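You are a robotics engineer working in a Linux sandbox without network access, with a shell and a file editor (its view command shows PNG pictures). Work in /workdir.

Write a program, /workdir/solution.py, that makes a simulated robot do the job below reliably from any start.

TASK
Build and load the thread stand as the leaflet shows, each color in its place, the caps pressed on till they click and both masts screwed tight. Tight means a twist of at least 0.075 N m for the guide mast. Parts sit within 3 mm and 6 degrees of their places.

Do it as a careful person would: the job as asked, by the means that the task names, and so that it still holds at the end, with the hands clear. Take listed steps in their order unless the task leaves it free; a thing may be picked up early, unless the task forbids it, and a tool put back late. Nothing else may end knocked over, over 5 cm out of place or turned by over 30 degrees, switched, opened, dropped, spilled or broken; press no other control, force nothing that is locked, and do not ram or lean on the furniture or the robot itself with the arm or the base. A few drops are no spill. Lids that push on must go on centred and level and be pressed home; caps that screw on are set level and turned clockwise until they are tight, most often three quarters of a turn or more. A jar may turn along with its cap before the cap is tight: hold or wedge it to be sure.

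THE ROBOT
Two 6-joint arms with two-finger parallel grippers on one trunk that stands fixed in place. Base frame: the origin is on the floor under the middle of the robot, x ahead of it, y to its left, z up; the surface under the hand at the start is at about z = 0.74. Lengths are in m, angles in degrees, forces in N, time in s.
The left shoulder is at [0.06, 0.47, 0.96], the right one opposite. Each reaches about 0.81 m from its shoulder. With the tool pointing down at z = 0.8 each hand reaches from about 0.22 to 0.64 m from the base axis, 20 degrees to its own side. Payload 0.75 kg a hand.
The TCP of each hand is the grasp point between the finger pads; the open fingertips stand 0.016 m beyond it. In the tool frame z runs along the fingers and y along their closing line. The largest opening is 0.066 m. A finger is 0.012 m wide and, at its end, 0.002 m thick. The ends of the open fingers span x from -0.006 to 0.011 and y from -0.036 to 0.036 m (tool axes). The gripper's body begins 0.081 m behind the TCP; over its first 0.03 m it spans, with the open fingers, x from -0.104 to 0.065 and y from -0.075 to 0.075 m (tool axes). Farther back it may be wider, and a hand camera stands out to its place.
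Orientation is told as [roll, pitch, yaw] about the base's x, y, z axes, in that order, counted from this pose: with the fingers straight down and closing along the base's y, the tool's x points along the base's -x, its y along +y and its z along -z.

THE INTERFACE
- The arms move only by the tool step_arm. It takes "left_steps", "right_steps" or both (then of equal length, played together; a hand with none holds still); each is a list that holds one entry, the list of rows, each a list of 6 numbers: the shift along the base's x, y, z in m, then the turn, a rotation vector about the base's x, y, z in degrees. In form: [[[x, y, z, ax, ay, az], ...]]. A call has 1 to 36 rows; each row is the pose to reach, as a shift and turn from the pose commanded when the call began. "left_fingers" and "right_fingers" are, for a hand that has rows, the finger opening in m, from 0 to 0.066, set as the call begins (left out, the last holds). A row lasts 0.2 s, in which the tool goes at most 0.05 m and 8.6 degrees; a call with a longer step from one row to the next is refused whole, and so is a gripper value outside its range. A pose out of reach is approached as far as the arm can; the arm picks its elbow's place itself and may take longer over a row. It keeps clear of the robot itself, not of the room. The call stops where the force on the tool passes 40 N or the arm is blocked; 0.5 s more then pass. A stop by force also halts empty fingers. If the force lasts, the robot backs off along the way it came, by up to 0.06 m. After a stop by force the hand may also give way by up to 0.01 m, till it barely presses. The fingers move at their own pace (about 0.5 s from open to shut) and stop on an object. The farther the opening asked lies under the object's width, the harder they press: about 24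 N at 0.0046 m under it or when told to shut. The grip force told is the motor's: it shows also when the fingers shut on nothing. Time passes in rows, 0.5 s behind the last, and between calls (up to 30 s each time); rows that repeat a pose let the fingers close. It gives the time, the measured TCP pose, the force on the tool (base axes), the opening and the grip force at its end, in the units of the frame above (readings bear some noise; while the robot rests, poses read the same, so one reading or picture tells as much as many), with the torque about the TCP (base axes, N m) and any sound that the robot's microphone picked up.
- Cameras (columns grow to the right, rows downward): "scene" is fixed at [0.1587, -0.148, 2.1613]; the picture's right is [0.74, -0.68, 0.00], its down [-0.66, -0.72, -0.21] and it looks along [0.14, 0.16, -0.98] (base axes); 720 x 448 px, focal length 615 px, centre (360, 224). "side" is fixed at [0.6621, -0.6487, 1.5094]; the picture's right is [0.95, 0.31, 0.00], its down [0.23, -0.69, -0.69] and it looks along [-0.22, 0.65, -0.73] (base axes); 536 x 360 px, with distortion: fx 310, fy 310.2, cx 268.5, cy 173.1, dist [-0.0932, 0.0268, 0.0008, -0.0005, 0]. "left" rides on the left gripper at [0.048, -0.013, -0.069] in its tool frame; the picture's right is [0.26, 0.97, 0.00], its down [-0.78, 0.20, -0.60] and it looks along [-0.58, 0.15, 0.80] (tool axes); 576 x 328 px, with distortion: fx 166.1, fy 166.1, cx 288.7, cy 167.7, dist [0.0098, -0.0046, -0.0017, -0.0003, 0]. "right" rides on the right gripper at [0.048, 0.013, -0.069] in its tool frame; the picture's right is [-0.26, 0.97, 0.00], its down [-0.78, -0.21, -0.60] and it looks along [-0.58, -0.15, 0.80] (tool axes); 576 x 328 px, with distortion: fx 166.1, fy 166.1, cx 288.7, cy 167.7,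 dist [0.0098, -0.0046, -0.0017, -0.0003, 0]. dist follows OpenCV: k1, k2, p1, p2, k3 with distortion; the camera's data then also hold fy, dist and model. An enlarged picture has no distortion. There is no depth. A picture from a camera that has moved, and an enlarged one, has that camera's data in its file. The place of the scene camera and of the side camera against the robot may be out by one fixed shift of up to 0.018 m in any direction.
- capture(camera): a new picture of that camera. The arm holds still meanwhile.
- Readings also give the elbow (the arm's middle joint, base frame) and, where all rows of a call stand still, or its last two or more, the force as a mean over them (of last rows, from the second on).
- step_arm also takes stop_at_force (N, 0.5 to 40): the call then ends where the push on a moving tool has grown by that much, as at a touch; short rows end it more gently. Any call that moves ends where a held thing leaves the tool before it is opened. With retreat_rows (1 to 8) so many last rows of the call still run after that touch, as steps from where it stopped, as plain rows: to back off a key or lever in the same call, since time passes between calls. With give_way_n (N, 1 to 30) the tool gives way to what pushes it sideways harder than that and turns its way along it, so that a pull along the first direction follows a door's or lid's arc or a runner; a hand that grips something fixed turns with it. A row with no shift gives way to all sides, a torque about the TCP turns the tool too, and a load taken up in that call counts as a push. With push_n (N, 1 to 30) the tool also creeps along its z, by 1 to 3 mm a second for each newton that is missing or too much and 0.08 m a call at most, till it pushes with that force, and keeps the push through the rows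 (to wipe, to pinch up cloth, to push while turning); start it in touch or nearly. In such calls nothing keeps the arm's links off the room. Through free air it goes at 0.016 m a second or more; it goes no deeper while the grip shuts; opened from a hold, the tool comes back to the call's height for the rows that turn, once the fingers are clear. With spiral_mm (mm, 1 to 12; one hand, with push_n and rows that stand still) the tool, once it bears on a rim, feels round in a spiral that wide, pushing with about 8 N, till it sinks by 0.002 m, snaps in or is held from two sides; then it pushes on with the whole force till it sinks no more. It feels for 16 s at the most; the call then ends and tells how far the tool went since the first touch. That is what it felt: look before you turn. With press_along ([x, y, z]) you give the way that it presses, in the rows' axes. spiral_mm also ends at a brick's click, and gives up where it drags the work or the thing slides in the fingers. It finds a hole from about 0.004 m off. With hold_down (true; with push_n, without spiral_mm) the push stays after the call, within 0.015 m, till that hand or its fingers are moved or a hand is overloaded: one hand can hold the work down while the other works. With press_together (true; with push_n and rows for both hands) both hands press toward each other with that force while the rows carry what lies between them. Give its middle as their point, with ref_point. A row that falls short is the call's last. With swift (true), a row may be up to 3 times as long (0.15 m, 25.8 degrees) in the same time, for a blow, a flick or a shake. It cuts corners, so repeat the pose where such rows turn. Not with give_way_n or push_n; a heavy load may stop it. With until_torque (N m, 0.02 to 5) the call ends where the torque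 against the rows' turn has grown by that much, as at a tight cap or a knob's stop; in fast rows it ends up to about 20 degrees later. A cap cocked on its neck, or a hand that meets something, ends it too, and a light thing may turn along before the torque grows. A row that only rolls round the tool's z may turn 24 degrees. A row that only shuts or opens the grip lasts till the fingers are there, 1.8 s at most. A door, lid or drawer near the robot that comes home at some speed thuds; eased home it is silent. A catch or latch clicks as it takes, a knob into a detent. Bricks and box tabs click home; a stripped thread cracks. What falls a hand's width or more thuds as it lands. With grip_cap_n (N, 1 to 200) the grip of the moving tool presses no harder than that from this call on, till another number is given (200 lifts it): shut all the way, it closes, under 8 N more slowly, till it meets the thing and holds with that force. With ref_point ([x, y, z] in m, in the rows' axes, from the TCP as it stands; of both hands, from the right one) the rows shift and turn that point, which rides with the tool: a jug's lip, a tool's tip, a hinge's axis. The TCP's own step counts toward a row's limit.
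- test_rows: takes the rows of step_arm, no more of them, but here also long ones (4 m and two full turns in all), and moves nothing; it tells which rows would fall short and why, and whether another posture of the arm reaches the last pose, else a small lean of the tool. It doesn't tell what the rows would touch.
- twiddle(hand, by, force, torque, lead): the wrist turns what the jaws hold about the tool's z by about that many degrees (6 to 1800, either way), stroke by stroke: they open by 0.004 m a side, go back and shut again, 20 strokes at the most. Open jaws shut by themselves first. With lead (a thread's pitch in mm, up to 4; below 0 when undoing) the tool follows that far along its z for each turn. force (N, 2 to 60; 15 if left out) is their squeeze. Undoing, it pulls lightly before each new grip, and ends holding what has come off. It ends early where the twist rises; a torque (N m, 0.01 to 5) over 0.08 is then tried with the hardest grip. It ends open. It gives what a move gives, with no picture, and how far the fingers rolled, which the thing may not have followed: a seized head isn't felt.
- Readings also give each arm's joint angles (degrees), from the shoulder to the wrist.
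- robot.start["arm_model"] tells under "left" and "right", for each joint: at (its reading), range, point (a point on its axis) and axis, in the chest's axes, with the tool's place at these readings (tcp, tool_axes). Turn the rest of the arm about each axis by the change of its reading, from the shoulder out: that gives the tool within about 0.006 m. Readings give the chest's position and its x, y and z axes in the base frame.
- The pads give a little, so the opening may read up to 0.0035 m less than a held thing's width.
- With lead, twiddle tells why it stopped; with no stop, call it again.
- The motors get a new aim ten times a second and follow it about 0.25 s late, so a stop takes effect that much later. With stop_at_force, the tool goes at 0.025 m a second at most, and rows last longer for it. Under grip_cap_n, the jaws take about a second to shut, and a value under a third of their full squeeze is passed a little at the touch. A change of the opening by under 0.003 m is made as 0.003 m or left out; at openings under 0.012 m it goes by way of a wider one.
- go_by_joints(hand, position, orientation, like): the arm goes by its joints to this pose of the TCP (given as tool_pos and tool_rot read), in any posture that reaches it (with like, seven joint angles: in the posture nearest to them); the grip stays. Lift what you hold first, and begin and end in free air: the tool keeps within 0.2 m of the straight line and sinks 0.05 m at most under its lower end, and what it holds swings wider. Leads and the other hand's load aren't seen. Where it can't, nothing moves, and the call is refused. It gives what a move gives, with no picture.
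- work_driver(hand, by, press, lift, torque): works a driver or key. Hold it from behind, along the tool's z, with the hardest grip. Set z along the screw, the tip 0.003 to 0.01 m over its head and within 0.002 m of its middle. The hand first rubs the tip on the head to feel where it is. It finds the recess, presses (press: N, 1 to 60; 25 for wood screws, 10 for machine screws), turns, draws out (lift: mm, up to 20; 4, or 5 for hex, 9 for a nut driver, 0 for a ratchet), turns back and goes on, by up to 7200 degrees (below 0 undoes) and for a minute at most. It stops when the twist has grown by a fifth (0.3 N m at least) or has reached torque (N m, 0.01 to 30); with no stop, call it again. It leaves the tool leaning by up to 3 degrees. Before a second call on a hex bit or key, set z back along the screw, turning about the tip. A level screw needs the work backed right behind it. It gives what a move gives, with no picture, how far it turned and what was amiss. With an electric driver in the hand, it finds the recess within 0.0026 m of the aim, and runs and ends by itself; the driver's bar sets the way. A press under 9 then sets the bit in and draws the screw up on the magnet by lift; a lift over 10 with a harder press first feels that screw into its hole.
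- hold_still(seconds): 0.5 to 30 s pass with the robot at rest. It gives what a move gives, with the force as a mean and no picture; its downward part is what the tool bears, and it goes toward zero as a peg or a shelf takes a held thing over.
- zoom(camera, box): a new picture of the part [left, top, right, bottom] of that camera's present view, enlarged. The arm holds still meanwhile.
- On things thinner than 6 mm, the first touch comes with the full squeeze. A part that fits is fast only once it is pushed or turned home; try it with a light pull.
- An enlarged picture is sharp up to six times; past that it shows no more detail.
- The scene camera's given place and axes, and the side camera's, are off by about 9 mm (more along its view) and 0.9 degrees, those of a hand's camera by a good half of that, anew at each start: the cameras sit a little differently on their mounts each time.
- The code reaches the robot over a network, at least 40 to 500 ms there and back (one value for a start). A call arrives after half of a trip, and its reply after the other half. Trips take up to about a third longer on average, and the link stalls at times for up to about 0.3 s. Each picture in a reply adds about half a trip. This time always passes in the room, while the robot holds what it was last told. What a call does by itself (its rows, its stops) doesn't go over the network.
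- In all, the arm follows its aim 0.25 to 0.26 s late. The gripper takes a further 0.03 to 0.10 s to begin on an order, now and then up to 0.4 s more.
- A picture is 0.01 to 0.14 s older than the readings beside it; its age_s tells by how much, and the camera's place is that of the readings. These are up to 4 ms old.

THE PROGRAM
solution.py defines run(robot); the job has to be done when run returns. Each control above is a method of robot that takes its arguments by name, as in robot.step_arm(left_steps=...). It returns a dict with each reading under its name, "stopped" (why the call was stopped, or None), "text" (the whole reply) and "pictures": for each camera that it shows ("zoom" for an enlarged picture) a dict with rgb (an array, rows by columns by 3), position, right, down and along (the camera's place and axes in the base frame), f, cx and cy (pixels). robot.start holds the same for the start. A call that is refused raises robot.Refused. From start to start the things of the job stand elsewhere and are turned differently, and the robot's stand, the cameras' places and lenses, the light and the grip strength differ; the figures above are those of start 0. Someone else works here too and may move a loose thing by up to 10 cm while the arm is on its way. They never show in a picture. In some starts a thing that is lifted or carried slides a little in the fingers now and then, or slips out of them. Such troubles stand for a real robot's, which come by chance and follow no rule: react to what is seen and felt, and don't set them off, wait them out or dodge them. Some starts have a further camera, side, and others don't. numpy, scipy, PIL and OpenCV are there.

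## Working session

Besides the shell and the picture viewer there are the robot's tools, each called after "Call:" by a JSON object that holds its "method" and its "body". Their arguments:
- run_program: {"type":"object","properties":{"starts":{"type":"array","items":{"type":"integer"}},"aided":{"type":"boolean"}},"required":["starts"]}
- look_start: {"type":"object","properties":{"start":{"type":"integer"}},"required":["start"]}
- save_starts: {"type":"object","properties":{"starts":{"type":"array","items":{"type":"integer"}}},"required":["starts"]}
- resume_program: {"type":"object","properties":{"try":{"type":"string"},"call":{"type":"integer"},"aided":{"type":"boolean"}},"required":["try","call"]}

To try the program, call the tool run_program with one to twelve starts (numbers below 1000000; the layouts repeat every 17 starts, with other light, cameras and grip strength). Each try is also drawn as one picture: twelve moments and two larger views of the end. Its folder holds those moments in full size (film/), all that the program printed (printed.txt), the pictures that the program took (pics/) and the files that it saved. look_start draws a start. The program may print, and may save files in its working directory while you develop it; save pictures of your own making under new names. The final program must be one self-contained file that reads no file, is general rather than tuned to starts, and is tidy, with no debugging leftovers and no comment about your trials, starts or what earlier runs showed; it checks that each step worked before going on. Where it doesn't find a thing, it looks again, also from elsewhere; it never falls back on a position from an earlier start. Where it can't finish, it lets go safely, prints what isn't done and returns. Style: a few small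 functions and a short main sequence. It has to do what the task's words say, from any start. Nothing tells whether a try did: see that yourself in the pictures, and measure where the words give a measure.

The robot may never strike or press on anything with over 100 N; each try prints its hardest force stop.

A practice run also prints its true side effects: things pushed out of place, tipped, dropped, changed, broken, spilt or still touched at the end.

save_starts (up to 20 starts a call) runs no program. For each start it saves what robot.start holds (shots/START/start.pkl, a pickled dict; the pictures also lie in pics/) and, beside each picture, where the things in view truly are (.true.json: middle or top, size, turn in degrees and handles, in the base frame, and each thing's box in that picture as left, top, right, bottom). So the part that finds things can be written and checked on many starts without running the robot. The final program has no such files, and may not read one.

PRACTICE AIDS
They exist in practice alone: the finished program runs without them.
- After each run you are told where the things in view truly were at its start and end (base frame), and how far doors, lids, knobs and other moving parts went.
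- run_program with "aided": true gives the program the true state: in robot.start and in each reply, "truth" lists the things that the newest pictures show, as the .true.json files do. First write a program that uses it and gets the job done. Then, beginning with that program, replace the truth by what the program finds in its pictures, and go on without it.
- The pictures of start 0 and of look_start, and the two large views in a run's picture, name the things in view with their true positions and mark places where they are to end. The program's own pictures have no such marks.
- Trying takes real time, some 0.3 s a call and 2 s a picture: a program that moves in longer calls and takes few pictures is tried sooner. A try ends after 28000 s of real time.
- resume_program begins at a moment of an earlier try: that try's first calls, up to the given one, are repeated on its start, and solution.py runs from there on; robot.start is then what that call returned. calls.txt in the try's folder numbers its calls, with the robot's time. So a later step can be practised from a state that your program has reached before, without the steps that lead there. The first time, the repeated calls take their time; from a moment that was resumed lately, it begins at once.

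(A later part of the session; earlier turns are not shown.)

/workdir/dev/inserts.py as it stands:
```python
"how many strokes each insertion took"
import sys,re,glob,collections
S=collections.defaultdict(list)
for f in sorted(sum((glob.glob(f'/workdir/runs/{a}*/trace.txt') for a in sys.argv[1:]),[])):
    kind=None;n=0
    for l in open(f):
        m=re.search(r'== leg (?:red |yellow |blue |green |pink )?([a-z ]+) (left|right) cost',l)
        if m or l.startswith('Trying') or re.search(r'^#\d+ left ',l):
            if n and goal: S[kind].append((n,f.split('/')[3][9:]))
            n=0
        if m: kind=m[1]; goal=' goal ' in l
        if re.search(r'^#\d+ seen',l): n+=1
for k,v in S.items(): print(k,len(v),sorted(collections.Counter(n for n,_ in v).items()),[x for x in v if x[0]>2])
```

View /tmp/m.jpg

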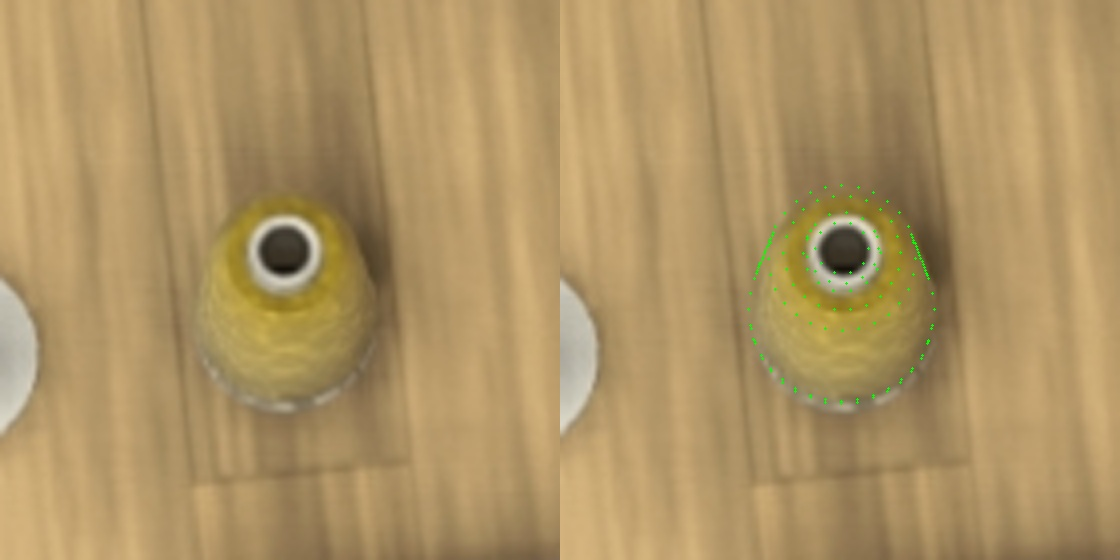

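Call:
{"method": "run_program", "body": {"starts": [90,91,92,93,94,95,96,97,98,99,100,101]}}

```text
start 90: the program ran to its end; ended at 1588 s after 868 calls; force stops 0; side effects: none; picture: runs/039_start90/film.png
truly, at the start (base frame, m): thread stand base middle [0.47, -0.112, 0.759], turned -90.0 degrees; cone pin middle [0.49, -0.344, 0.791], turned -92.0 degrees; cone seat middle [0.389, 0.142, 0.756], turned -122.0 degrees; thread cone middle [0.651, 0.109, 0.775], turned 107.0 degrees; cone pin middle [0.489, -0.394, 0.791], turned -92.0 degrees; cone seat middle [0.351, 0.22, 0.756], turned 94.0 degrees; thread cone middle [0.499, 0.18, 0.775], turned 117.0 degrees; cone pin middle [0.487, -0.444, 0.791], turned -92.0 degrees; cone seat middle [0.565, 0.304, 0.756], turned 52.0 degrees; thread cone middle [0.467, 0.095, 0.775], turned 151.0 degrees; spool pin middle [0.44, -0.367, 0.784], turned -92.0 degrees; thread reel middle [0.312, 0.357, 0.765], turned 6.0 degrees; spool pin middle [0.438, -0.417, 0.784], turned -92.0 degrees; thread reel middle [0.615, 0.206, 0.765], turned 52.0 degrees; wound bobbin middle [0.686, -0.35, 0.746], turned 55.0 degrees; thread guide middle [0.616, -0.084, 0.756], turned -105.0 degrees
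truly, at the end (base frame, m): thread stand base middle [0.469, -0.109, 0.759], turned -89.0 degrees; cone pin middle [0.503, -0.039, 0.793], turned -33.0 degrees; cone seat middle [0.505, -0.179, 0.778], turned -173.0 degrees; thread cone middle [0.504, -0.04, 0.801], turned 78.0 degrees; cone pin middle [0.504, -0.109, 0.793], turned -42.0 degrees; cone seat middle [0.504, -0.109, 0.778], turned 39.0 degrees; thread cone middle [0.504, -0.11, 0.801], turned 79.0 degrees; cone pin middle [0.505, -0.179, 0.793], turned -54.0 degrees; cone seat middle [0.503, -0.039, 0.778], turned -4.0 degrees; thread cone middle [0.505, -0.18, 0.801], turned 88.0 degrees; spool pin middle [0.433, -0.04, 0.786], turned -65.0 degrees; thread reel middle [0.433, -0.04, 0.787], turned 22.0 degrees; spool pin middle [0.435, -0.18, 0.786], turned -74.0 degrees; thread reel middle [0.435, -0.18, 0.787], turned 0.0 degrees; wound bobbin middle [0.434, -0.11, 0.768], turned 51.0 degrees; thread guide middle [0.503, -0.109, 0.927], turned -89.0 degrees
CK masts call 534
CK guide call 845
real time 2742 s, cpu 312 s, calls 868

start 91: the program ran to its end; ended at 1677 s after 813 calls; force stops 0; side effects: none; picture: runs/039_start91/film.png
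truly, at the start (base frame, m): thread stand base middle [0.471, -0.091, 0.759], turned -87.0 degrees; cone pin middle [0.443, -0.293, 0.791], turned -73.0 degrees; cone seat middle [0.333, 0.167, 0.756], turned -47.0 degrees; thread cone middle [0.715, 0.135, 0.775], turned -92.0 degrees; cone pin middle [0.458, -0.341, 0.791], turned -73.0 degrees; cone seat middle [0.314, 0.026, 0.756], turned -49.0 degrees; thread cone middle [0.565, 0.257, 0.775], turned -136.0 degrees; cone pin middle [0.472, -0.389, 0.791], turned -73.0 degrees; cone seat middle [0.489, 0.392, 0.756], turned 170.0 degrees; thread cone middle [0.352, 0.333, 0.775], turned -111.0 degrees; spool pin middle [0.403, -0.331, 0.784], turned -73.0 degrees; thread reel middle [0.634, 0.131, 0.765], turned -159.0 degrees; spool pin middle [0.417, -0.379, 0.784], turned -73.0 degrees; thread reel middle [0.357, -0.175, 0.765], turned -83.0 degrees; wound bobbin middle [0.296, -0.139, 0.746], turned -19.0 degrees; thread guide middle [0.604, -0.09, 0.756], turned -91.0 degrees
truly, at the end (base frame, m): thread stand base middle [0.466, -0.093, 0.759], turned -87.0 degrees; cone pin middle [0.498, -0.022, 0.793], turned 17.0 degrees; cone seat middle [0.501, -0.091, 0.778], turned -114.0 degrees; thread cone middle [0.499, -0.022, 0.801], turned -78.0 degrees; cone pin middle [0.501, -0.092, 0.793], turned -12.0 degrees; cone seat middle [0.505, -0.161, 0.778], turned -52.0 degrees; thread cone middle [0.501, -0.09, 0.801], turned 165.0 degrees; cone pin middle [0.504, -0.161, 0.793], turned -42.0 degrees; cone seat middle [0.499, -0.022, 0.778], turned 161.0 degrees; thread cone middle [0.505, -0.16, 0.801], turned -139.0 degrees; spool pin middle [0.428, -0.025, 0.786], turned -43.0 degrees; thread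 reel middle [0.428, -0.025, 0.787], turned 176.0 degrees; spool pin middle [0.434, -0.164, 0.786], turned -65.0 degrees; thread reel middle [0.435, -0.164, 0.787], turned -80.0 degrees; wound bobbin middle [0.431, -0.095, 0.768], turned -32.0 degrees; thread guide middle [0.501, -0.092, 0.927], turned -87.0 degrees
Trying again, as the seat is not where it was.
CK masts call 492
CK guide call 787
real time 2782 s, cpu 312 s, calls 813

start 92: the program ran to its end; ended at 1516 s after 824 calls; force stops 0; side effects: none; picture: runs/039_start92/film.png
truly, at the start (base frame, m): thread stand base middle [0.47, 0.039, 0.759], turned -96.0 degrees; cone pin middle [0.535, -0.167, 0.791], turned -83.0 degrees; cone seat middle [0.619, 0.351, 0.756], turned 0.0 degrees; thread cone middle [0.314, 0.063, 0.775], turned -85.0 degrees; cone pin middle [0.541, -0.217, 0.791], turned -83.0 degrees; cone seat middle [0.385, 0.331, 0.756], turned -37.0 degrees; thread cone middle [0.338, 0.203, 0.775], turned -59.0 degrees; cone pin middle [0.547, -0.266, 0.791], turned -83.0 degrees; cone seat middle [0.352, 0.477, 0.756], turned 51.0 degrees; thread cone middle [0.527, 0.265, 0.775], turned 176.0 degrees; spool pin middle [0.489, -0.198, 0.784], turned -83.0 degrees; thread reel middle [0.709, 0.215, 0.765], turned 89.0 degrees; spool pin middle [0.495, -0.248, 0.784], turned -83.0 degrees; thread reel middle [0.624, 0.242, 0.765], turned 55.0 degrees; wound bobbin middle [0.454, -0.425, 0.746], turned 140.0 degrees; thread guide middle [0.641, -0.033, 0.756], turned -100.0 degrees
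truly, at the end (base frame, m): thread stand base middle [0.469, 0.039, 0.759], turned -94.0 degrees; cone pin middle [0.509, 0.107, 0.793], turned 10.0 degrees; cone seat middle [0.504, 0.037, 0.778], turned -11.0 degrees; thread cone middle [0.51, 0.107, 0.801], turned -33.0 degrees; cone pin middle [0.504, 0.037, 0.793], turned -42.0 degrees; cone seat middle [0.499, -0.033, 0.778], turned -23.0 degrees; thread cone middle [0.504, 0.037, 0.801], turned -108.0 degrees; cone pin middle [0.5, -0.033, 0.793], turned -49.0 degrees; cone seat middle [0.509, 0.107, 0.778], turned 65.0 degrees; thread cone middle [0.499, -0.033, 0.801], turned 107.0 degrees; spool pin middle [0.439, 0.111, 0.786], turned -34.0 degrees; thread reel middle [0.44, 0.111, 0.787], turned 40.0 degrees; spool pin middle [0.43, -0.028, 0.786], turned -56.0 degrees; thread reel middle [0.43, -0.028, 0.787], turned 28.0 degrees; wound bobbin middle [0.435, 0.042, 0.768], turned 143.0 degrees; thread guide middle [0.504, 0.037, 0.927], turned -94.0 degrees
CK masts call 479
CK guide call 786
Trying again, as the guide does not sit in its place.
real time 2686 s, cpu 313 s, calls 824

start 93: the program ran to its end; ended at 1490 s after 839 calls; force stops 0; side effects: none; picture: runs/039_start93/film.png
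truly, at the start (base frame, m): thread stand base middle [0.475, -0.112, 0.759], turned -89.0 degrees; cone pin middle [0.504, -0.313, 0.791], turned -91.0 degrees; cone seat middle [0.322, 0.061, 0.756], turned -141.0 degrees; thread cone middle [0.347, -0.082, 0.775], turned 139.0 degrees; cone pin middle [0.503, -0.363, 0.791], turned -91.0 degrees; cone seat middle [0.405, 0.361, 0.756], turned 118.0 degrees; thread cone middle [0.429, 0.118, 0.775], turned 162.0 degrees; cone pin middle [0.502, -0.413, 0.791], turned -91.0 degrees; cone seat middle [0.354, 0.141, 0.756], turned 63.0 degrees; thread cone middle [0.308, 0.265, 0.775], turned -35.0 degrees; spool pin middle [0.454, -0.337, 0.784], turned -91.0 degrees; thread reel middle [0.542, 0.247, 0.765], turned -25.0 degrees; spool pin middle [0.453, -0.387, 0.784], turned -91.0 degrees; thread reel middle [0.518, 0.093, 0.765], turned -133.0 degrees; wound bobbin middle [0.46, -0.468, 0.746], turned 147.0 degrees; thread guide middle [0.598, -0.084, 0.756], turned -92.0 degrees
truly, at the end (base frame, m): thread stand base middle [0.474, -0.109, 0.759], turned -89.0 degrees; cone pin middle [0.508, -0.039, 0.793], turned -42.0 degrees; cone seat middle [0.51, -0.178, 0.778], turned 168.0 degrees; thread cone middle [0.509, -0.039, 0.801], turned 143.0 degrees; cone pin middle [0.509, -0.109, 0.793], turned -42.0 degrees; cone seat middle [0.508, -0.039, 0.778], turned 72.0 degrees; thread cone middle [0.51, -0.108, 0.801], turned 98.0 degrees; cone pin middle [0.51, -0.179, 0.793], turned -48.0 degrees; cone seat middle [0.509, -0.109, 0.778], turned 8.0 degrees; thread cone middle [0.51, -0.179, 0.801], turned -63.0 degrees; spool pin middle [0.438, -0.04, 0.786], turned -49.0 degrees; thread reel middle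 [0.439, -0.04, 0.787], turned -49.0 degrees; spool pin middle [0.44, -0.18, 0.786], turned -74.0 degrees; thread reel middle [0.441, -0.18, 0.787], turned -126.0 degrees; wound bobbin middle [0.439, -0.109, 0.768], turned 135.0 degrees; thread guide middle [0.508, -0.108, 0.927], turned -89.0 degrees
CK masts call 480
CK guide call 816
real time 2572 s, cpu 301 s, calls 839

start 94: the program ran to its end; ended at 1468 s after 822 calls; force stops 0; side effects: none; picture: runs/039_start94/film.png
truly, at the start (base frame, m): thread stand base middle [0.476, -0.072, 0.759], turned -93.0 degrees; cone pin middle [0.5, -0.27, 0.791], turned -90.0 degrees; cone seat middle [0.374, 0.132, 0.756], turned 113.0 degrees; thread cone middle [0.512, 0.202, 0.775], turned 17.0 degrees; cone pin middle [0.5, -0.32, 0.791], turned -90.0 degrees; cone seat middle [0.338, 0.296, 0.756], turned 121.0 degrees; thread cone middle [0.359, 0.38, 0.775], turned 17.0 degrees; cone pin middle [0.5, -0.37, 0.791], turned -90.0 degrees; cone seat middle [0.63, 0.296, 0.756], turned -163.0 degrees; thread cone middle [0.422, 0.225, 0.775], turned -41.0 degrees; spool pin middle [0.45, -0.295, 0.784], turned -90.0 degrees; thread reel middle [0.323, 0.201, 0.765], turned 3.0 degrees; spool pin middle [0.45, -0.345, 0.784], turned -90.0 degrees; thread reel middle [0.45, 0.314, 0.765], turned 121.0 degrees; wound bobbin middle [0.334, -0.292, 0.746], turned 152.0 degrees; thread guide middle [0.62, -0.111, 0.756], turned -94.0 degrees
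truly, at the end (base frame, m): thread stand base middle [0.47, -0.071, 0.759], turned -93.0 degrees; cone pin middle [0.508, -0.003, 0.793], turned -30.0 degrees; cone seat middle [0.502, -0.142, 0.778], turned 61.0 degrees; thread cone middle [0.508, -0.002, 0.801], turned 43.0 degrees; cone pin middle [0.504, -0.073, 0.793], turned -33.0 degrees; cone seat middle [0.508, -0.003, 0.778], turned 69.0 degrees; thread cone middle [0.505, -0.073, 0.801], turned -59.0 degrees; cone pin middle [0.501, -0.142, 0.793], turned -60.0 degrees; cone seat middle [0.505, -0.073, 0.778], turned 158.0 degrees; thread cone middle [0.502, -0.141, 0.801], turned -72.0 degrees; spool pin middle [0.438, 0.001, 0.786], turned -28.0 degrees; thread reel middle [0.439, 0.001, 0.787], turned 11.0 degrees; spool pin middle [0.431, -0.139, 0.786], turned -76.0 degrees; thread reel middle [0.432, -0.139, 0.787], turned 87.0 degrees; wound bobbin middle [0.435, -0.069, 0.768], turned 112.0 degrees; thread guide middle [0.505, -0.072, 0.927], turned -93.0 degrees
CK masts call 490
CK guide call 796
real time 2617 s, cpu 323 s, calls 822

start 95: the program ran to its end; ended at 1637 s after 884 calls; force stops 0; side effects: none; picture: runs/039_start95/film.png
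truly, at the start (base frame, m): thread stand base middle [0.461, -0.058, 0.759], turned -91.0 degrees; cone pin middle [0.46, -0.277, 0.791], turned -87.0 degrees; cone seat middle [0.402, 0.256, 0.756], turned -147.0 degrees; thread cone middle [0.286, 0.247, 0.775], turned -158.0 degrees; cone pin middle [0.463, -0.327, 0.791], turned -87.0 degrees; cone seat middle [0.323, 0.046, 0.756], turned -130.0 degrees; thread cone middle [0.456, 0.162, 0.775], turned 139.0 degrees; cone pin middle [0.465, -0.377, 0.791], turned -87.0 degrees; cone seat middle [0.329, 0.159, 0.756], turned 105.0 degrees; thread cone middle [0.364, 0.463, 0.775], turned -177.0 degrees; spool pin middle [0.411, -0.305, 0.784], turned -87.0 degrees; thread reel middle [0.57, 0.212, 0.765], turned 13.0 degrees; spool pin middle [0.414, -0.355, 0.784], turned -87.0 degrees; thread reel middle [0.502, 0.312, 0.765], turned -127.0 degrees; wound bobbin middle [0.655, -0.35, 0.746], turned 146.0 degrees; thread guide middle [0.605, -0.05, 0.756], turned -90.0 degrees
truly, at the end (base frame, m): thread stand base middle [0.456, -0.059, 0.759], turned -91.0 degrees; cone pin middle [0.492, 0.01, 0.793], turned -23.0 degrees; cone seat middle [0.492, 0.01, 0.778], turned -131.0 degrees; thread cone middle [0.493, 0.01, 0.801], turned -109.0 degrees; cone pin middle [0.491, -0.06, 0.793], turned -5.0 degrees; cone seat middle [0.489, -0.129, 0.778], turned -176.0 degrees; thread cone middle [0.492, -0.06, 0.801], turned 167.0 degrees; cone pin middle [0.489, -0.129, 0.793], turned -46.0 degrees; cone seat middle [0.491, -0.059, 0.778], turned 37.0 degrees; thread cone middle [0.49, -0.129, 0.801], turned 118.0 degrees; spool pin middle [0.422, 0.011, 0.786], turned -19.0 degrees; thread reel middle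 [0.422, 0.011, 0.787], turned -16.0 degrees; spool pin middle [0.42, -0.129, 0.786], turned -76.0 degrees; thread reel middle [0.42, -0.129, 0.787], turned -143.0 degrees; wound bobbin middle [0.421, -0.058, 0.768], turned 148.0 degrees; thread guide middle [0.491, -0.06, 0.927], turned -91.0 degrees
Trying again, as the seat is not where it was.
CK masts call 492
Trying again, as the mast does not go in.
CK guide call 842
real time 2854 s, cpu 373 s, calls 884

start 96: the program ran to its end; ended at 1747 s after 828 calls; force stops 0; side effects: none; picture: runs/039_start96/film.png
truly, at the start (base frame, m): thread stand base middle [0.478, -0.012, 0.759], turned -89.0 degrees; cone pin middle [0.434, -0.219, 0.791], turned -100.0 degrees; cone seat middle [0.313, 0.318, 0.756], turned -86.0 degrees; thread cone middle [0.409, 0.382, 0.775], turned -174.0 degrees; cone pin middle [0.425, -0.268, 0.791], turned -100.0 degrees; cone seat middle [0.356, 0.081, 0.756], turned -49.0 degrees; thread cone middle [0.437, 0.205, 0.775], turned -92.0 degrees; cone pin middle [0.416, -0.317, 0.791], turned -100.0 degrees; cone seat middle [0.356, 0.205, 0.756], turned 122.0 degrees; thread cone middle [0.501, 0.315, 0.775], turned 166.0 degrees; spool pin middle [0.38, -0.234, 0.784], turned -100.0 degrees; thread reel middle [0.626, 0.375, 0.765], turned -17.0 degrees; spool pin middle [0.371, -0.284, 0.784], turned -100.0 degrees; thread reel middle [0.588, 0.483, 0.765], turned 153.0 degrees; wound bobbin middle [0.3, -0.203, 0.746], turned -169.0 degrees; thread guide middle [0.614, 0.035, 0.756], turned -94.0 degrees
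truly, at the end (base frame, m): thread stand base middle [0.478, -0.004, 0.759], turned -86.0 degrees; cone pin middle [0.508, 0.068, 0.793], turned 14.0 degrees; cone seat middle [0.508, 0.068, 0.778], turned -69.0 degrees; thread cone middle [0.508, 0.067, 0.801], turned 175.0 degrees; cone pin middle [0.513, -0.001, 0.793], turned -108.0 degrees; cone seat middle [0.519, -0.072, 0.778], turned -64.0 degrees; thread cone middle [0.514, -0.002, 0.801], turned 8.0 degrees; cone pin middle [0.518, -0.071, 0.793], turned -95.0 degrees; cone seat middle [0.513, -0.001, 0.778], turned 136.0 degrees; thread cone middle [0.518, -0.072, 0.801], turned 97.0 degrees; spool pin middle [0.438, 0.063, 0.786], turned -41.0 degrees; thread reel middle [0.438, 0.062, 0.787], turned -51.0 degrees; spool pin middle [0.448, -0.077, 0.786], turned -129.0 degrees; thread reel middle [0.448, -0.077, 0.787], turned 140.0 degrees; wound bobbin middle [0.443, -0.007, 0.768], turned 121.0 degrees; thread guide middle [0.512, -0.002, 0.927], turned -86.0 degrees
CK masts call 470
CK guide call 756
Trying again, as the guide does not sit in its place.
real time 2972 s, cpu 308 s, calls 828

start 97: the program ran to its end; ended at 1646 s after 801 calls; force stops 0; side effects: none; picture: runs/039_start97/film.png
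truly, at the start (base frame, m): thread stand base middle [0.476, 0.023, 0.759], turned -91.0 degrees; cone pin middle [0.503, -0.206, 0.791], turned -90.0 degrees; cone seat middle [0.626, 0.421, 0.756], turned -57.0 degrees; thread cone middle [0.339, 0.173, 0.775], turned -45.0 degrees; cone pin middle [0.503, -0.256, 0.791], turned -90.0 degrees; cone seat middle [0.315, 0.394, 0.756], turned 57.0 degrees; thread cone middle [0.404, 0.392, 0.775], turned -79.0 degrees; cone pin middle [0.503, -0.306, 0.791], turned -90.0 degrees; cone seat middle [0.616, 0.321, 0.756], turned -158.0 degrees; thread cone middle [0.354, -0.02, 0.775], turned 38.0 degrees; spool pin middle [0.453, -0.231, 0.784], turned -90.0 degrees; thread reel middle [0.307, 0.299, 0.765], turned -60.0 degrees; spool pin middle [0.453, -0.281, 0.784], turned -90.0 degrees; thread reel middle [0.694, 0.154, 0.765], turned -102.0 degrees; wound bobbin middle [0.338, -0.289, 0.746], turned -32.0 degrees; thread guide middle [0.604, -0.007, 0.756], turned -91.0 degrees
truly, at the end (base frame, m): thread stand base middle [0.472, 0.024, 0.759], turned -91.0 degrees; cone pin middle [0.509, 0.093, 0.793], turned 10.0 degrees; cone seat middle [0.508, 0.024, 0.778], turned -83.0 degrees; thread cone middle [0.51, 0.093, 0.801], turned -34.0 degrees; cone pin middle [0.507, 0.024, 0.793], turned 5.0 degrees; cone seat middle [0.509, 0.093, 0.778], turned 100.0 degrees; thread cone middle [0.509, 0.024, 0.801], turned -58.0 degrees; cone pin middle [0.506, -0.046, 0.793], turned -95.0 degrees; cone seat middle [0.507, -0.046, 0.778], turned -144.0 degrees; thread cone middle [0.507, -0.046, 0.801], turned 11.0 degrees; spool pin middle [0.438, 0.094, 0.786], turned -44.0 degrees; thread reel middle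 [0.439, 0.094, 0.787], turned -81.0 degrees; spool pin middle [0.436, -0.046, 0.786], turned -79.0 degrees; thread reel middle [0.436, -0.046, 0.787], turned -101.0 degrees; wound bobbin middle [0.437, 0.025, 0.768], turned -23.0 degrees; thread guide middle [0.507, 0.023, 0.927], turned -91.0 degrees
CK masts call 468
CK guide call 767
real time 2832 s, cpu 317 s, calls 801

start 98: the program ran to its end; ended at 1722 s after 946 calls; force stops 0; side effects: none; picture: runs/039_start98/film.png
truly, at the start (base frame, m): thread stand base middle [0.519, -0.018, 0.759], turned -91.0 degrees; cone pin middle [0.446, -0.289, 0.791], turned -99.0 degrees; cone seat middle [0.378, 0.105, 0.756], turned -80.0 degrees; thread cone middle [0.537, 0.362, 0.775], turned 11.0 degrees; cone pin middle [0.438, -0.338, 0.791], turned -99.0 degrees; cone seat middle [0.375, 0.35, 0.756], turned -9.0 degrees; thread cone middle [0.358, 0.268, 0.775], turned 167.0 degrees; cone pin middle [0.43, -0.388, 0.791], turned -99.0 degrees; cone seat middle [0.439, 0.219, 0.756], turned 163.0 degrees; thread cone middle [0.363, -0.017, 0.775], turned 65.0 degrees; spool pin middle [0.393, -0.306, 0.784], turned -99.0 degrees; thread reel middle [0.681, 0.154, 0.765], turned 76.0 degrees; spool pin middle [0.385, -0.355, 0.784], turned -99.0 degrees; thread reel middle [0.599, 0.224, 0.765], turned 152.0 degrees; wound bobbin middle [0.398, -0.489, 0.746], turned 124.0 degrees; thread guide middle [0.647, -0.117, 0.756], turned -86.0 degrees
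truly, at the end (base frame, m): thread stand base middle [0.518, -0.012, 0.759], turned -89.0 degrees; cone pin middle [0.552, 0.059, 0.793], turned -67.0 degrees; cone seat middle [0.555, -0.082, 0.778], turned -98.0 degrees; thread cone middle [0.552, 0.058, 0.801], turned 26.0 degrees; cone pin middle [0.553, -0.011, 0.793], turned -14.0 degrees; cone seat middle [0.552, 0.058, 0.778], turned 9.0 degrees; thread cone middle [0.554, -0.012, 0.801], turned -160.0 degrees; cone pin middle [0.555, -0.081, 0.793], turned -110.0 degrees; cone seat middle [0.553, -0.012, 0.778], turned -135.0 degrees; thread cone middle [0.554, -0.083, 0.801], turned 42.0 degrees; spool pin middle [0.482, 0.057, 0.786], turned -43.0 degrees; thread reel middle [0.482, 0.057, 0.787], turned 99.0 degrees; spool pin middle [0.484, -0.083, 0.786], turned -84.0 degrees; thread reel middle [0.484, -0.083, 0.787], turned 162.0 degrees; wound bobbin middle [0.483, -0.013, 0.768], turned 152.0 degrees; thread guide middle [0.647, -0.117, 0.756], turned -86.0 degrees
CK masts call 459
Trying again, as the mast is not on its stud.
Trying again, as the mast is not on its stud.
Trying again, as the mast is not on its stud.
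Trying again, as the mast is not on its stud.
Trying again, as the mast is not on its stud.
Trying again, as the right hand was stopped: stopped in row 3 (right hand): the held thing left the tool; the
Trying again, as no hand can bring the mast to its place.
Trying again, as no hand can bring the mast to its place.
Trying again, as no hand can bring the mast to its place.
Trying again, as no hand can bring the mast to its place.
Trying again, as no hand can bring the mast to its place.
Giving up, as no hand can bring the mast to its place. Not in place: guide, mast.
real time 2798 s, cpu 279 s, calls 946

start 99: the program ran to its end; ended at 1693 s after 861 calls; force stops 0; side effects: none; picture: runs/039_start99/film.png
truly, at the start (base frame, m): thread stand base middle [0.509, -0.17, 0.759], turned -86.0 degrees; cone pin middle [0.55, -0.37, 0.791], turned -90.0 degrees; cone seat middle [0.515, 0.088, 0.756], turned -167.0 degrees; thread cone middle [0.579, 0.201, 0.775], turned 46.0 degrees; cone pin middle [0.55, -0.42, 0.791], turned -90.0 degrees; cone seat middle [0.382, 0.015, 0.756], turned 73.0 degrees; thread cone middle [0.622, 0.125, 0.775], turned 114.0 degrees; cone pin middle [0.55, -0.47, 0.791], turned -90.0 degrees; cone seat middle [0.402, 0.134, 0.756], turned 57.0 degrees; thread cone middle [0.397, 0.288, 0.775], turned -129.0 degrees; spool pin middle [0.5, -0.395, 0.784], turned -90.0 degrees; thread reel middle [0.618, 0.021, 0.765], turned 77.0 degrees; spool pin middle [0.5, -0.445, 0.784], turned -90.0 degrees; thread reel middle [0.421, 0.205, 0.765], turned 20.0 degrees; wound bobbin middle [0.648, -0.374, 0.746], turned -146.0 degrees; thread guide middle [0.697, -0.132, 0.756], turned -99.0 degrees
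truly, at the end (base frame, m): thread stand base middle [0.502, -0.17, 0.759], turned -86.0 degrees; cone pin middle [0.533, -0.097, 0.793], turned -43.0 degrees; cone seat middle [0.537, -0.167, 0.778], turned 150.0 degrees; thread cone middle [0.534, -0.096, 0.801], turned 48.0 degrees; cone pin middle [0.537, -0.167, 0.793], turned -38.0 degrees; cone seat middle [0.543, -0.237, 0.778], turned 67.0 degrees; thread cone middle [0.538, -0.166, 0.801], turned 82.0 degrees; cone pin middle [0.542, -0.237, 0.793], turned -55.0 degrees; cone seat middle [0.533, -0.097, 0.778], turned 16.0 degrees; thread cone middle [0.544, -0.238, 0.801], turned -168.0 degrees; spool pin middle [0.463, -0.102, 0.786], turned -69.0 degrees; thread reel middle [0.463, -0.102, 0.787], turned 69.0 degrees; spool pin middle [0.472, -0.241, 0.786], turned -66.0 degrees; thread reel middle [0.472, -0.241, 0.787], turned -8.0 degrees; wound bobbin middle [0.468, -0.172, 0.768], turned -157.0 degrees; thread guide middle [0.537, -0.168, 0.927], turned -86.0 degrees
Trying again, as the seat is not where it was.
CK masts call 533
CK guide call 838
real time 2801 s, cpu 318 s, calls 861

start 100: the program ran to its end; ended at 1604 s after 784 calls; force stops 0; side effects: none; picture: runs/039_start100/film.png
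truly, at the start (base frame, m): thread stand base middle [0.465, -0.05, 0.759], turned -90.0 degrees; cone pin middle [0.495, -0.315, 0.791], turned -84.0 degrees; cone seat middle [0.663, 0.146, 0.756], turned -21.0 degrees; thread cone middle [0.419, 0.313, 0.775], turned 33.0 degrees; cone pin middle [0.5, -0.365, 0.791], turned -84.0 degrees; cone seat middle [0.516, 0.177, 0.756], turned -7.0 degrees; thread cone middle [0.342, 0.018, 0.775], turned 86.0 degrees; cone pin middle [0.505, -0.415, 0.791], turned -84.0 degrees; cone seat middle [0.669, 0.24, 0.756], turned -171.0 degrees; thread cone middle [0.534, 0.254, 0.775], turned 168.0 degrees; spool pin middle [0.447, -0.345, 0.784], turned -84.0 degrees; thread reel middle [0.458, 0.412, 0.765], turned 109.0 degrees; spool pin middle [0.452, -0.395, 0.784], turned -84.0 degrees; thread reel middle [0.324, 0.264, 0.765], turned 164.0 degrees; wound bobbin middle [0.35, -0.122, 0.746], turned -161.0 degrees; thread guide middle [0.621, -0.044, 0.756], turned -92.0 degrees
truly, at the end (base frame, m): thread stand base middle [0.463, -0.045, 0.759], turned -90.0 degrees; cone pin middle [0.498, 0.025, 0.793], turned 20.0 degrees; cone seat middle [0.499, -0.045, 0.778], turned -16.0 degrees; thread cone middle [0.499, 0.024, 0.801], turned 14.0 degrees; cone pin middle [0.499, -0.045, 0.793], turned -31.0 degrees; cone seat middle [0.499, -0.115, 0.778], turned -28.0 degrees; thread cone middle [0.499, -0.045, 0.801], turned 82.0 degrees; cone pin middle [0.499, -0.115, 0.793], turned -31.0 degrees; cone seat middle [0.498, 0.024, 0.778], turned 164.0 degrees; thread cone middle [0.5, -0.115, 0.801], turned 84.0 degrees; spool pin middle [0.428, 0.024, 0.786], turned -16.0 degrees; thread reel middle [0.429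, 0.024, 0.787], turned 63.0 degrees; spool pin middle [0.429, -0.116, 0.786], turned -79.0 degrees; thread reel middle [0.429, -0.116, 0.787], turned 166.0 degrees; wound bobbin middle [0.429, -0.046, 0.768], turned -135.0 degrees; thread guide middle [0.499, -0.045, 0.927], turned -89.0 degrees
CK masts call 482
CK guide call 761
real time 2761 s, cpu 306 s, calls 784

start 101: the program ran to its end; ended at 1266 s after 734 calls; force stops 0; side effects: ts guide is still touched; picture: runs/039_start101/film.png
truly, at the start (base frame, m): thread stand base middle [0.525, -0.12, 0.759], turned -91.0 degrees; cone pin middle [0.553, -0.352, 0.791], turned -84.0 degrees; cone seat middle [0.384, 0.344, 0.756], turned -126.0 degrees; thread cone middle [0.583, 0.13, 0.775], turned -82.0 degrees; cone pin middle [0.559, -0.401, 0.791], turned -84.0 degrees; cone seat middle [0.335, 0.127, 0.756], turned 81.0 degrees; thread cone middle [0.513, 0.204, 0.775], turned 149.0 degrees; cone pin middle [0.564, -0.451, 0.791], turned -84.0 degrees; cone seat middle [0.428, 0.192, 0.756], turned 44.0 degrees; thread cone middle [0.405, 0.08, 0.775], turned 159.0 degrees; spool pin middle [0.506, -0.382, 0.784], turned -84.0 degrees; thread reel middle [0.558, 0.327, 0.765], turned -50.0 degrees; spool pin middle [0.512, -0.432, 0.784], turned -84.0 degrees; thread reel middle [0.398, -0.167, 0.765], turned 79.0 degrees; wound bobbin middle [0.419, -0.438, 0.746], turned -112.0 degrees; thread guide middle [0.66, -0.068, 0.756], turned -86.0 degrees
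truly, at the end (base frame, m): thread stand base middle [0.524, -0.12, 0.759], turned -91.0 degrees; cone pin middle [0.56, -0.051, 0.793], turned -44.0 degrees; cone seat middle [0.56, -0.051, 0.778], turned -93.0 degrees; thread cone middle [0.56, -0.052, 0.801], turned -121.0 degrees; cone pin middle [0.559, -0.121, 0.793], turned -14.0 degrees; cone seat middle [0.559, -0.19, 0.778], turned 16.0 degrees; thread cone middle [0.559, -0.119, 0.801], turned 62.0 degrees; cone pin middle [0.559, -0.19, 0.793], turned -44.0 degrees; cone seat middle [0.56, -0.12, 0.778], turned 46.0 degrees; thread cone middle [0.56, -0.191, 0.801], turned 147.0 degrees; spool pin middle [0.49, -0.05, 0.786], turned -13.0 degrees; thread reel middle [0.49, -0.05, 0.787], turned -115.0 degrees; spool pin middle [0.488, -0.19, 0.786], turned -56.0 degrees; thread reel middle [0.488, -0.19, 0.787], turned 81.0 degrees; wound bobbin middle [0.489, -0.12, 0.768], turned -141.0 degrees; thread guide middle [0.076, -0.204, 0.926], turned -92.0 degrees
Trying again, as the right hand was stopped: stopped in row 6 (right hand): the held thing left the tool; the
Trying again, as the right hand was stopped: stopped in row 7 (right hand): the held thing left the tool; the
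Trying again, as the yellow cone or its place is not where it was.
Trying again, as the yellow cone is not where it was.
CK masts call 639
Trying again, as no hand can bring the guide to its place.
Trying again, as no hand can bring the guide to its place.
Trying again, as no hand can bring the guide to its place.
Trying again, as no hand can bring the guide to its place.
Trying again, as no hand can bring the guide to its place.
Trying again, as no hand can bring the guide to its place.
Giving up, as no hand can bring the guide to its place. Not in place: guide, mast, mast.
real time 1930 s, cpu 298 s, calls 734
```

```bash
cd /workdir && python dev/inserts.py 039 | tail -20; grep -n "twists" runs/039_*/trace.txt | cut -c1-220; sed -n '/CK masts/,$p' runs/039_start101/trace.txt | cut -c1-170 | grep -v "^   see" | head -60
```

```text
cone pin 36 [(1, 36)] []
seat 36 [(1, 36)] []
cone 36 [(1, 36)] []
spool pin 24 [(1, 24)] []
reel 24 [(1, 24)] []
cap 24 [(1, 24)] []
bobbin 12 [(1, 12)] []
mast 21 [(1, 21)] []
guide 10 [(1, 7), (2, 1), (3, 2)] [(3, '95'), (3, '96')]
runs/039_start100/trace.txt:655:#616 twists [0.24, 0.09, 0.05, 0.2, 0.26] [0.05, 0.03, -0.04, 0.01, 0.07] 1216.8
runs/039_start100/trace.txt:739:#757 twists [0.25, 0.07, 0.04, 0.19, 0.23] [0.06, 0.03, 0.0, 0.01, 0.0] 1553.6
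runs/039_start90/trace.txt:716:#699 twists [0.19, 0.06, 0.06, 0.19, 0.13] [0.03, 0.0, 0.01, -0.02, 0.0] 1233.3
runs/039_start90/trace.txt:801:#841 twists [0.13, 0.14, 0.16, 0.12, 0.15] [0.01, 0.0, -0.05, -0.02, 0.06] 1545.5
runs/039_start91/trace.txt:682:#639 twists [0.17, 0.2, 0.12, 0.01, 0.15] [0.06, 0.0, 0.0, 0.01, 0.0] 1277.7
runs/039_start91/trace.txt:770:#783 twists [0.12, 0.18, 0.11, 0.11, 0.07] [0.01, -0.04, 0.0, 0.03, 0.08] 1619.9
runs/039_start92/trace.txt:666:#618 twists [0.15, 0.04, 0.04, 0.17, 0.16] [0.02, -0.01, 0.0, 0.05, 0.01] 1088.5
runs/039_start92/trace.txt:773:#782 twists [0.18, 0.07, 0.07, 0.2, 0.21] [0.05, 0.0, 0.0, -0.01, 0.08] 1460.7
runs/039_start93/trace.txt:688:#667 twists [0.26, 0.26, 0.03, 0.01, 0.19] [0.05, 0.0, 0.01, 0.05, 0.05] 1135.6
runs/039_start93/trace.txt:780:#812 twists [0.23, 0.13, 0.05, 0.15, 0.18] [0.02, -0.02, -0.05, -0.01, 0.02] 1442.1
runs/039_start94/trace.txt:678:#644 twists [0.19, 0.16, 0.09, 0.03, 0.22] [0.02, 0.06, -0.06, 0.03, 0.07] 1107.2
runs/039_start94/trace.txt:771:#792 twists [0.27, 0.14, 0.13, 0.01, 0.2] [0.03, 0.0, 0.02, -0.03, 0.06] 1420.4
runs/039_start95/trace.txt:670:#629 twists [0.13, 0.06, 0.14, 0.16, 0.16] [0.06, 0.0, -0.06, 0.05, 0.04] 1131.2
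runs/039_start95/trace.txt:816:#838 twists [0.13, 0.21, 0.11, 0.07, 0.1] [0.04, 0.01, 0.0, -0.01, -0.01] 1564.2
runs/039_start96/trace.txt:656:#611 twists [0.16, 0.1, 0.04, 0.14, 0.26] [0.01, -0.03, -0.05, 0.0, 0.03] 1267.0
runs/039_start96/trace.txt:740:#752 twists [0.25, 0.16, 0.07, 0.09, 0.19] [0.04, -0.01, 0.03, -0.02, 0.01] 1613.8
runs/039_start97/trace.txt:655:#622 twists [0.1, 0.1, 0.08, 0.16, 0.11] [0.07, -0.03, -0.01, 0.03, 0.03] 1243.7
runs/039_start97/trace.txt:739:#763 twists [0.19, 0.08, 0.01, 0.09, 0.23] [0.0, -0.05, -0.02, 0.02, 0.03] 1581.0
runs/039_start98/trace.txt:758:#847 twists [0.09, -0.04, 0.09, 0.19, 0.17] [0.01, 0.02, -0.04, -0.03, 0.02] 1576.4
runs/039_start99/trace.txt:731:#693 twists [0.09, 0.13, 0.09, 0.25, 0.19] [0.11, 0.01, -0.04, 0.03, 0.05] 1315.0
runs/039_start99/trace.txt:815:#834 twists [0.11, 0.16, 0.13, 0.13, 0.09] [0.02, 0.04, -0.03, 0.04, 0.01] 1644.6
CK masts call 639
#639 == leg guide right cost 6.6 stop  t1119
#644 at [0.4 2.0 1.0]
#645 grip guide 23.0
Trying again, as no hand can bring the guide to its place.
Trying again, as no hand can bring the guide to its place.
Trying again, as no hand can bring the guide to its place.
Trying again, as no hand can bring the guide to its place.
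Trying again, as no hand can bring the guide to its place.
Trying again, as no hand can bring the guide to its place.
Giving up, as no hand can bring the guide to its place. Not in place: guide, mast, mast.
#729 swung right [-0.1 -0.3 0.3 -0.4 -0.3 0.4]
#733 swung right [0.1 0.8 -0.0 1.2 0.9 -1.4]
```

View /workdir/runs/039_start101/film.png

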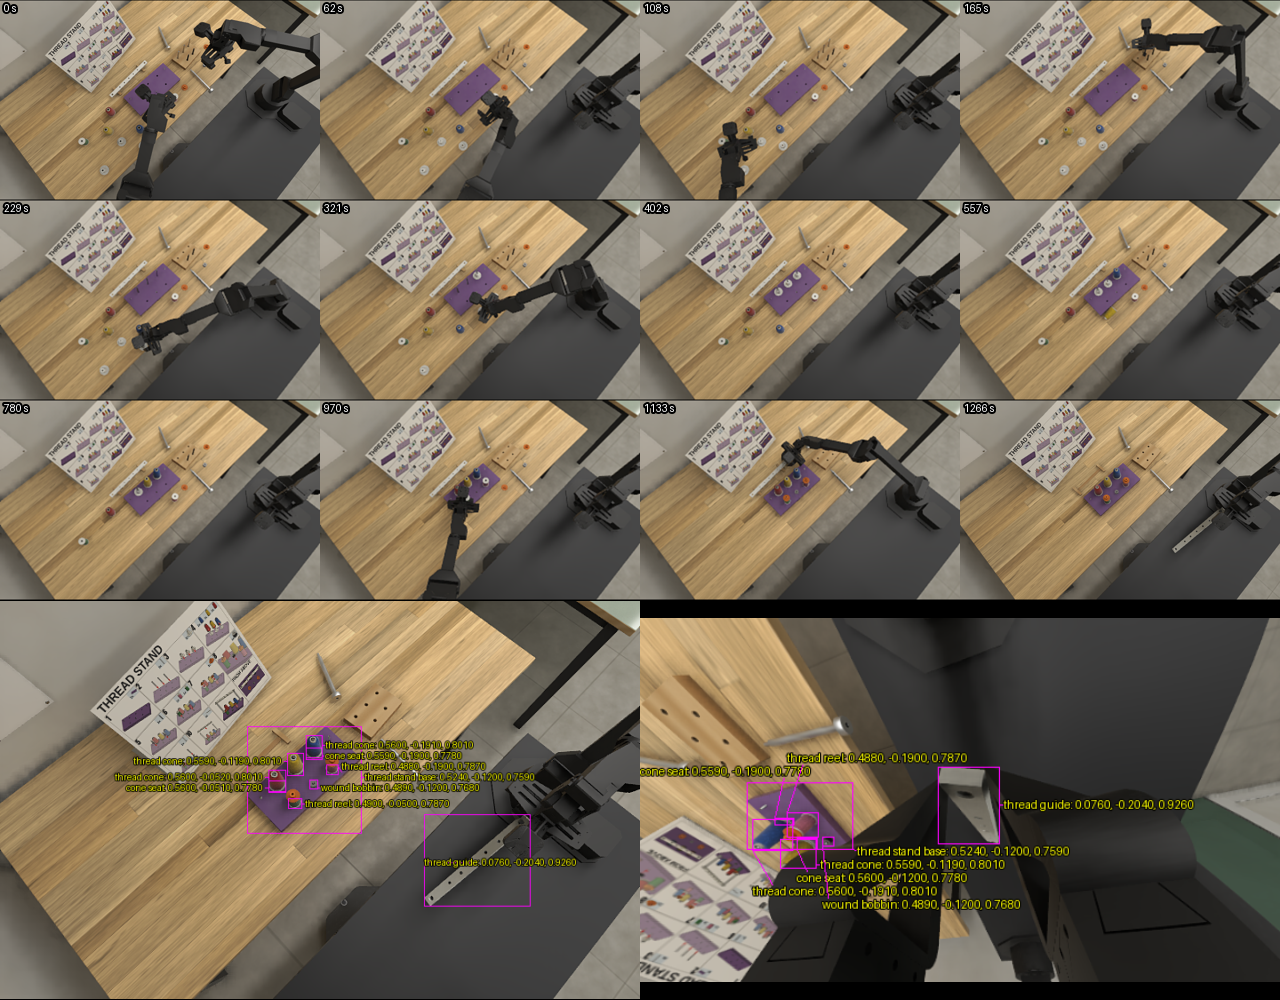

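```bash
cd /workdir && cat dev/ck.py dev/replay.py; sed -n '/CK masts/,$p' runs/039_start101/trace.txt | cut -c1-170 | head -16
```

```text
"ck.py run call [out]: replays a try's own program on its log up to that call (trace numbering) and saves a checkpoint"
import sys, os, glob, pickle, io, contextlib, re, numpy as np, cv2
run, upto = sys.argv[1], int(sys.argv[2])
d = f'/workdir/runs/{run}/'
G = {'__name__': 'sol'}; exec(compile(open(d + 'solution.py').read(), 'solution.py', 'exec'), G)
log = pickle.load(open(d + 'log.pkl', 'rb'))
zooms = sorted(glob.glob(d + 'pics/*_zoom.png'), key=lambda f: int(os.path.basename(f).split('_')[0]))
class Stop(BaseException): pass
class Refused(Exception): pass
class Fake:
    Refused = Refused
    def __init__(s):
        s.start = G['unpack'](log[0][2]); s.i = s.z = s.refused = 0
    def __getattr__(s, name):
        def f(**k):
            if s.i >= upto: raise Stop
            n, a, r = log[s.i + 1]
            if name == 'go_by_joints' and (n != name or np.abs(np.subtract(a['like'], k['like'])).max() > 0.2):
                s.refused += 1; raise Refused('replay')
            assert n == name, (s.i, n, name)
            s.i += 1; r = G['unpack'](r); G['TR']['calls'] = s.i
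            if n == 'zoom':
                if s.z < len(zooms):
                    im = cv2.imread(zooms[s.z])[..., ::-1].copy()
                    if np.abs(im.astype(int) - r['pictures']['zoom']['rgb']).mean() < 3: r['pictures']['zoom']['rgb'] = im
                s.z += 1
            return r
        return f
G['TR']['draw'] = 0
rigs = []; init = G['Rig'].__init__
def hook(self, robot): rigs.append(self); init(self, robot)
G['Rig'].__init__ = hook
os.chdir('/tmp'); fake = Fake()
main = G['run'].__closure__[0].cell_contents
with contextlib.redirect_stdout(open('/tmp/ck_%s_%d.txt' % (run, upto), 'w')):
    try: main(fake)
    except Stop: pass
os.chdir(d); G['checkpoint'](rigs[0], str(upto))
print('resume at call', upto + fake.refused)
import sys; sys.path.insert(0,'/workdir/dev')
from core import *
import core
KIND={'thread stand base':'base','thread guide':'guide','cone pin':'cone pin','spool pin':'spool pin','cone seat':'seat','thread cone':'cone','thread reel':'reel','wound bobbin':'bobbin'}
class Fake:
    def __init__(s,start): s.start=start
def load(run):
    log=pickle.load(open(f'/workdir/runs/{run}/log.pkl','rb'))
    return log
def views(log):
    "yields (index, rig, view)"
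    rig=Rig(Fake(unpack(log[0][2]))); w=rig.world
    yield 0,rig,None
    for i,(name,args,r) in enumerate(log[1:],1):
        if name=='zoom':
            p=unpack(r)['pictures']['zoom']; c=args['camera']
            if c in SIDE: w.moved(c,polish(c,camera_pose(p)@inv(w.mount[c]),w.q[c]))
            yield i,rig,view_of(c,p)
        elif 'left_tool_pos' in r: rig.take(r)
def mosaic_of(log):
    s=unpack(log[0][2])['pictures']['scene']
    tiles=[unpack(r)['pictures']['zoom'] for n,a,r in log if n=='zoom' and a['camera']=='scene'][:9]
    whole={k:3*s[k] for k in ('f','cx','cy')}; size=tuple(3*np.array(s['rgb'].shape[1::-1]))
    rgb=cv2.resize(s['rgb'],size)
    for t in tiles:
        k=whole['f']/t['f']
        M=np.array([[k,0,whole['cx']-.5-k*(t['cx']-.5)],[0,k,whole['cy']-.5-k*(t['cy']-.5)]])
        cv2.warpAffine(t['rgb'],M,size,rgb,borderMode=cv2.BORDER_TRANSPARENT)
    return view_of('scene',{**whole,'rgb':rgb}),camera_pose(s)
def topdown(v,C,px=.002,x=(1.1,.2),y=(.75,-.75)):
    X,Y=np.meshgrid(np.arange(x[0],x[1],-px),np.arange(y[0],y[1],-px),indexing='ij')
    uv=v.pixels(put(inv(C),np.dstack([X,Y,0*X+TABLE])))
    return cv2.remap(cv2.GaussianBlur(v.rgb,(0,0),px*400),uv.astype(np.float32),None,cv2.INTER_LINEAR)
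CK masts call 639
#639 == leg guide right cost 6.6 stop  t1119
   see 459 #641 r guide n225 sh 0.77 sur 2.3 d[-1.0 0.1 -0.5] r[0.7 0.1 0.4]
   see 460 #643 r guide n266 sh 0.82 sur 1.6 d[-0.2 0.4 -0.0] r[0.1 0.6 0.1]
#644 at [0.4 2.0 1.0]
#645 grip guide 23.0
   see 461 #647 r guide n304 sh 0.68 sur 1.8 d[0.1 -0.5 -0.6] r[-0.2 0.6 -0.4]
Trying again, as no hand can bring the guide to its place.
   see 462 #659 s base n257 sh 0.82 sur 1.1 d[-1.0 0.7 2.9] r[-0.0 -0.1 0.0]
   see 463 #659 s block n149 sh 0.68 sur 0.8 d[0.2 -0.6 -2.3] r[-0.0 -0.0 0.1]
   see 464 #659 s mast n111 sh 0.80 sur 0.8 d[2.4 -0.6 1.7] r[-0.0 -0.0 0.0]
   see 465 #659 s mast n127 sh 0.49 sur 0.4 d[-0.7 0.3 -0.1] r[-0.1 -0.1 0.0]
   see 466 #661 l base n181 sh 0.85 sur 0.6 d[-0.4 0.3 0.4] r[0.1 0.0 0.0]
Trying again, as no hand can bring the guide to its place.
   see 467 #672 s base n257 sh 0.81 sur 1.1 d[-1.0 0.7 2.8] r[-0.1 -0.1 -0.0]
   see 468 #672 s block n149 sh 0.68 sur 0.8 d[0.3 -0.7 -2.4] r[-0.0 -0.0 0.1]
```

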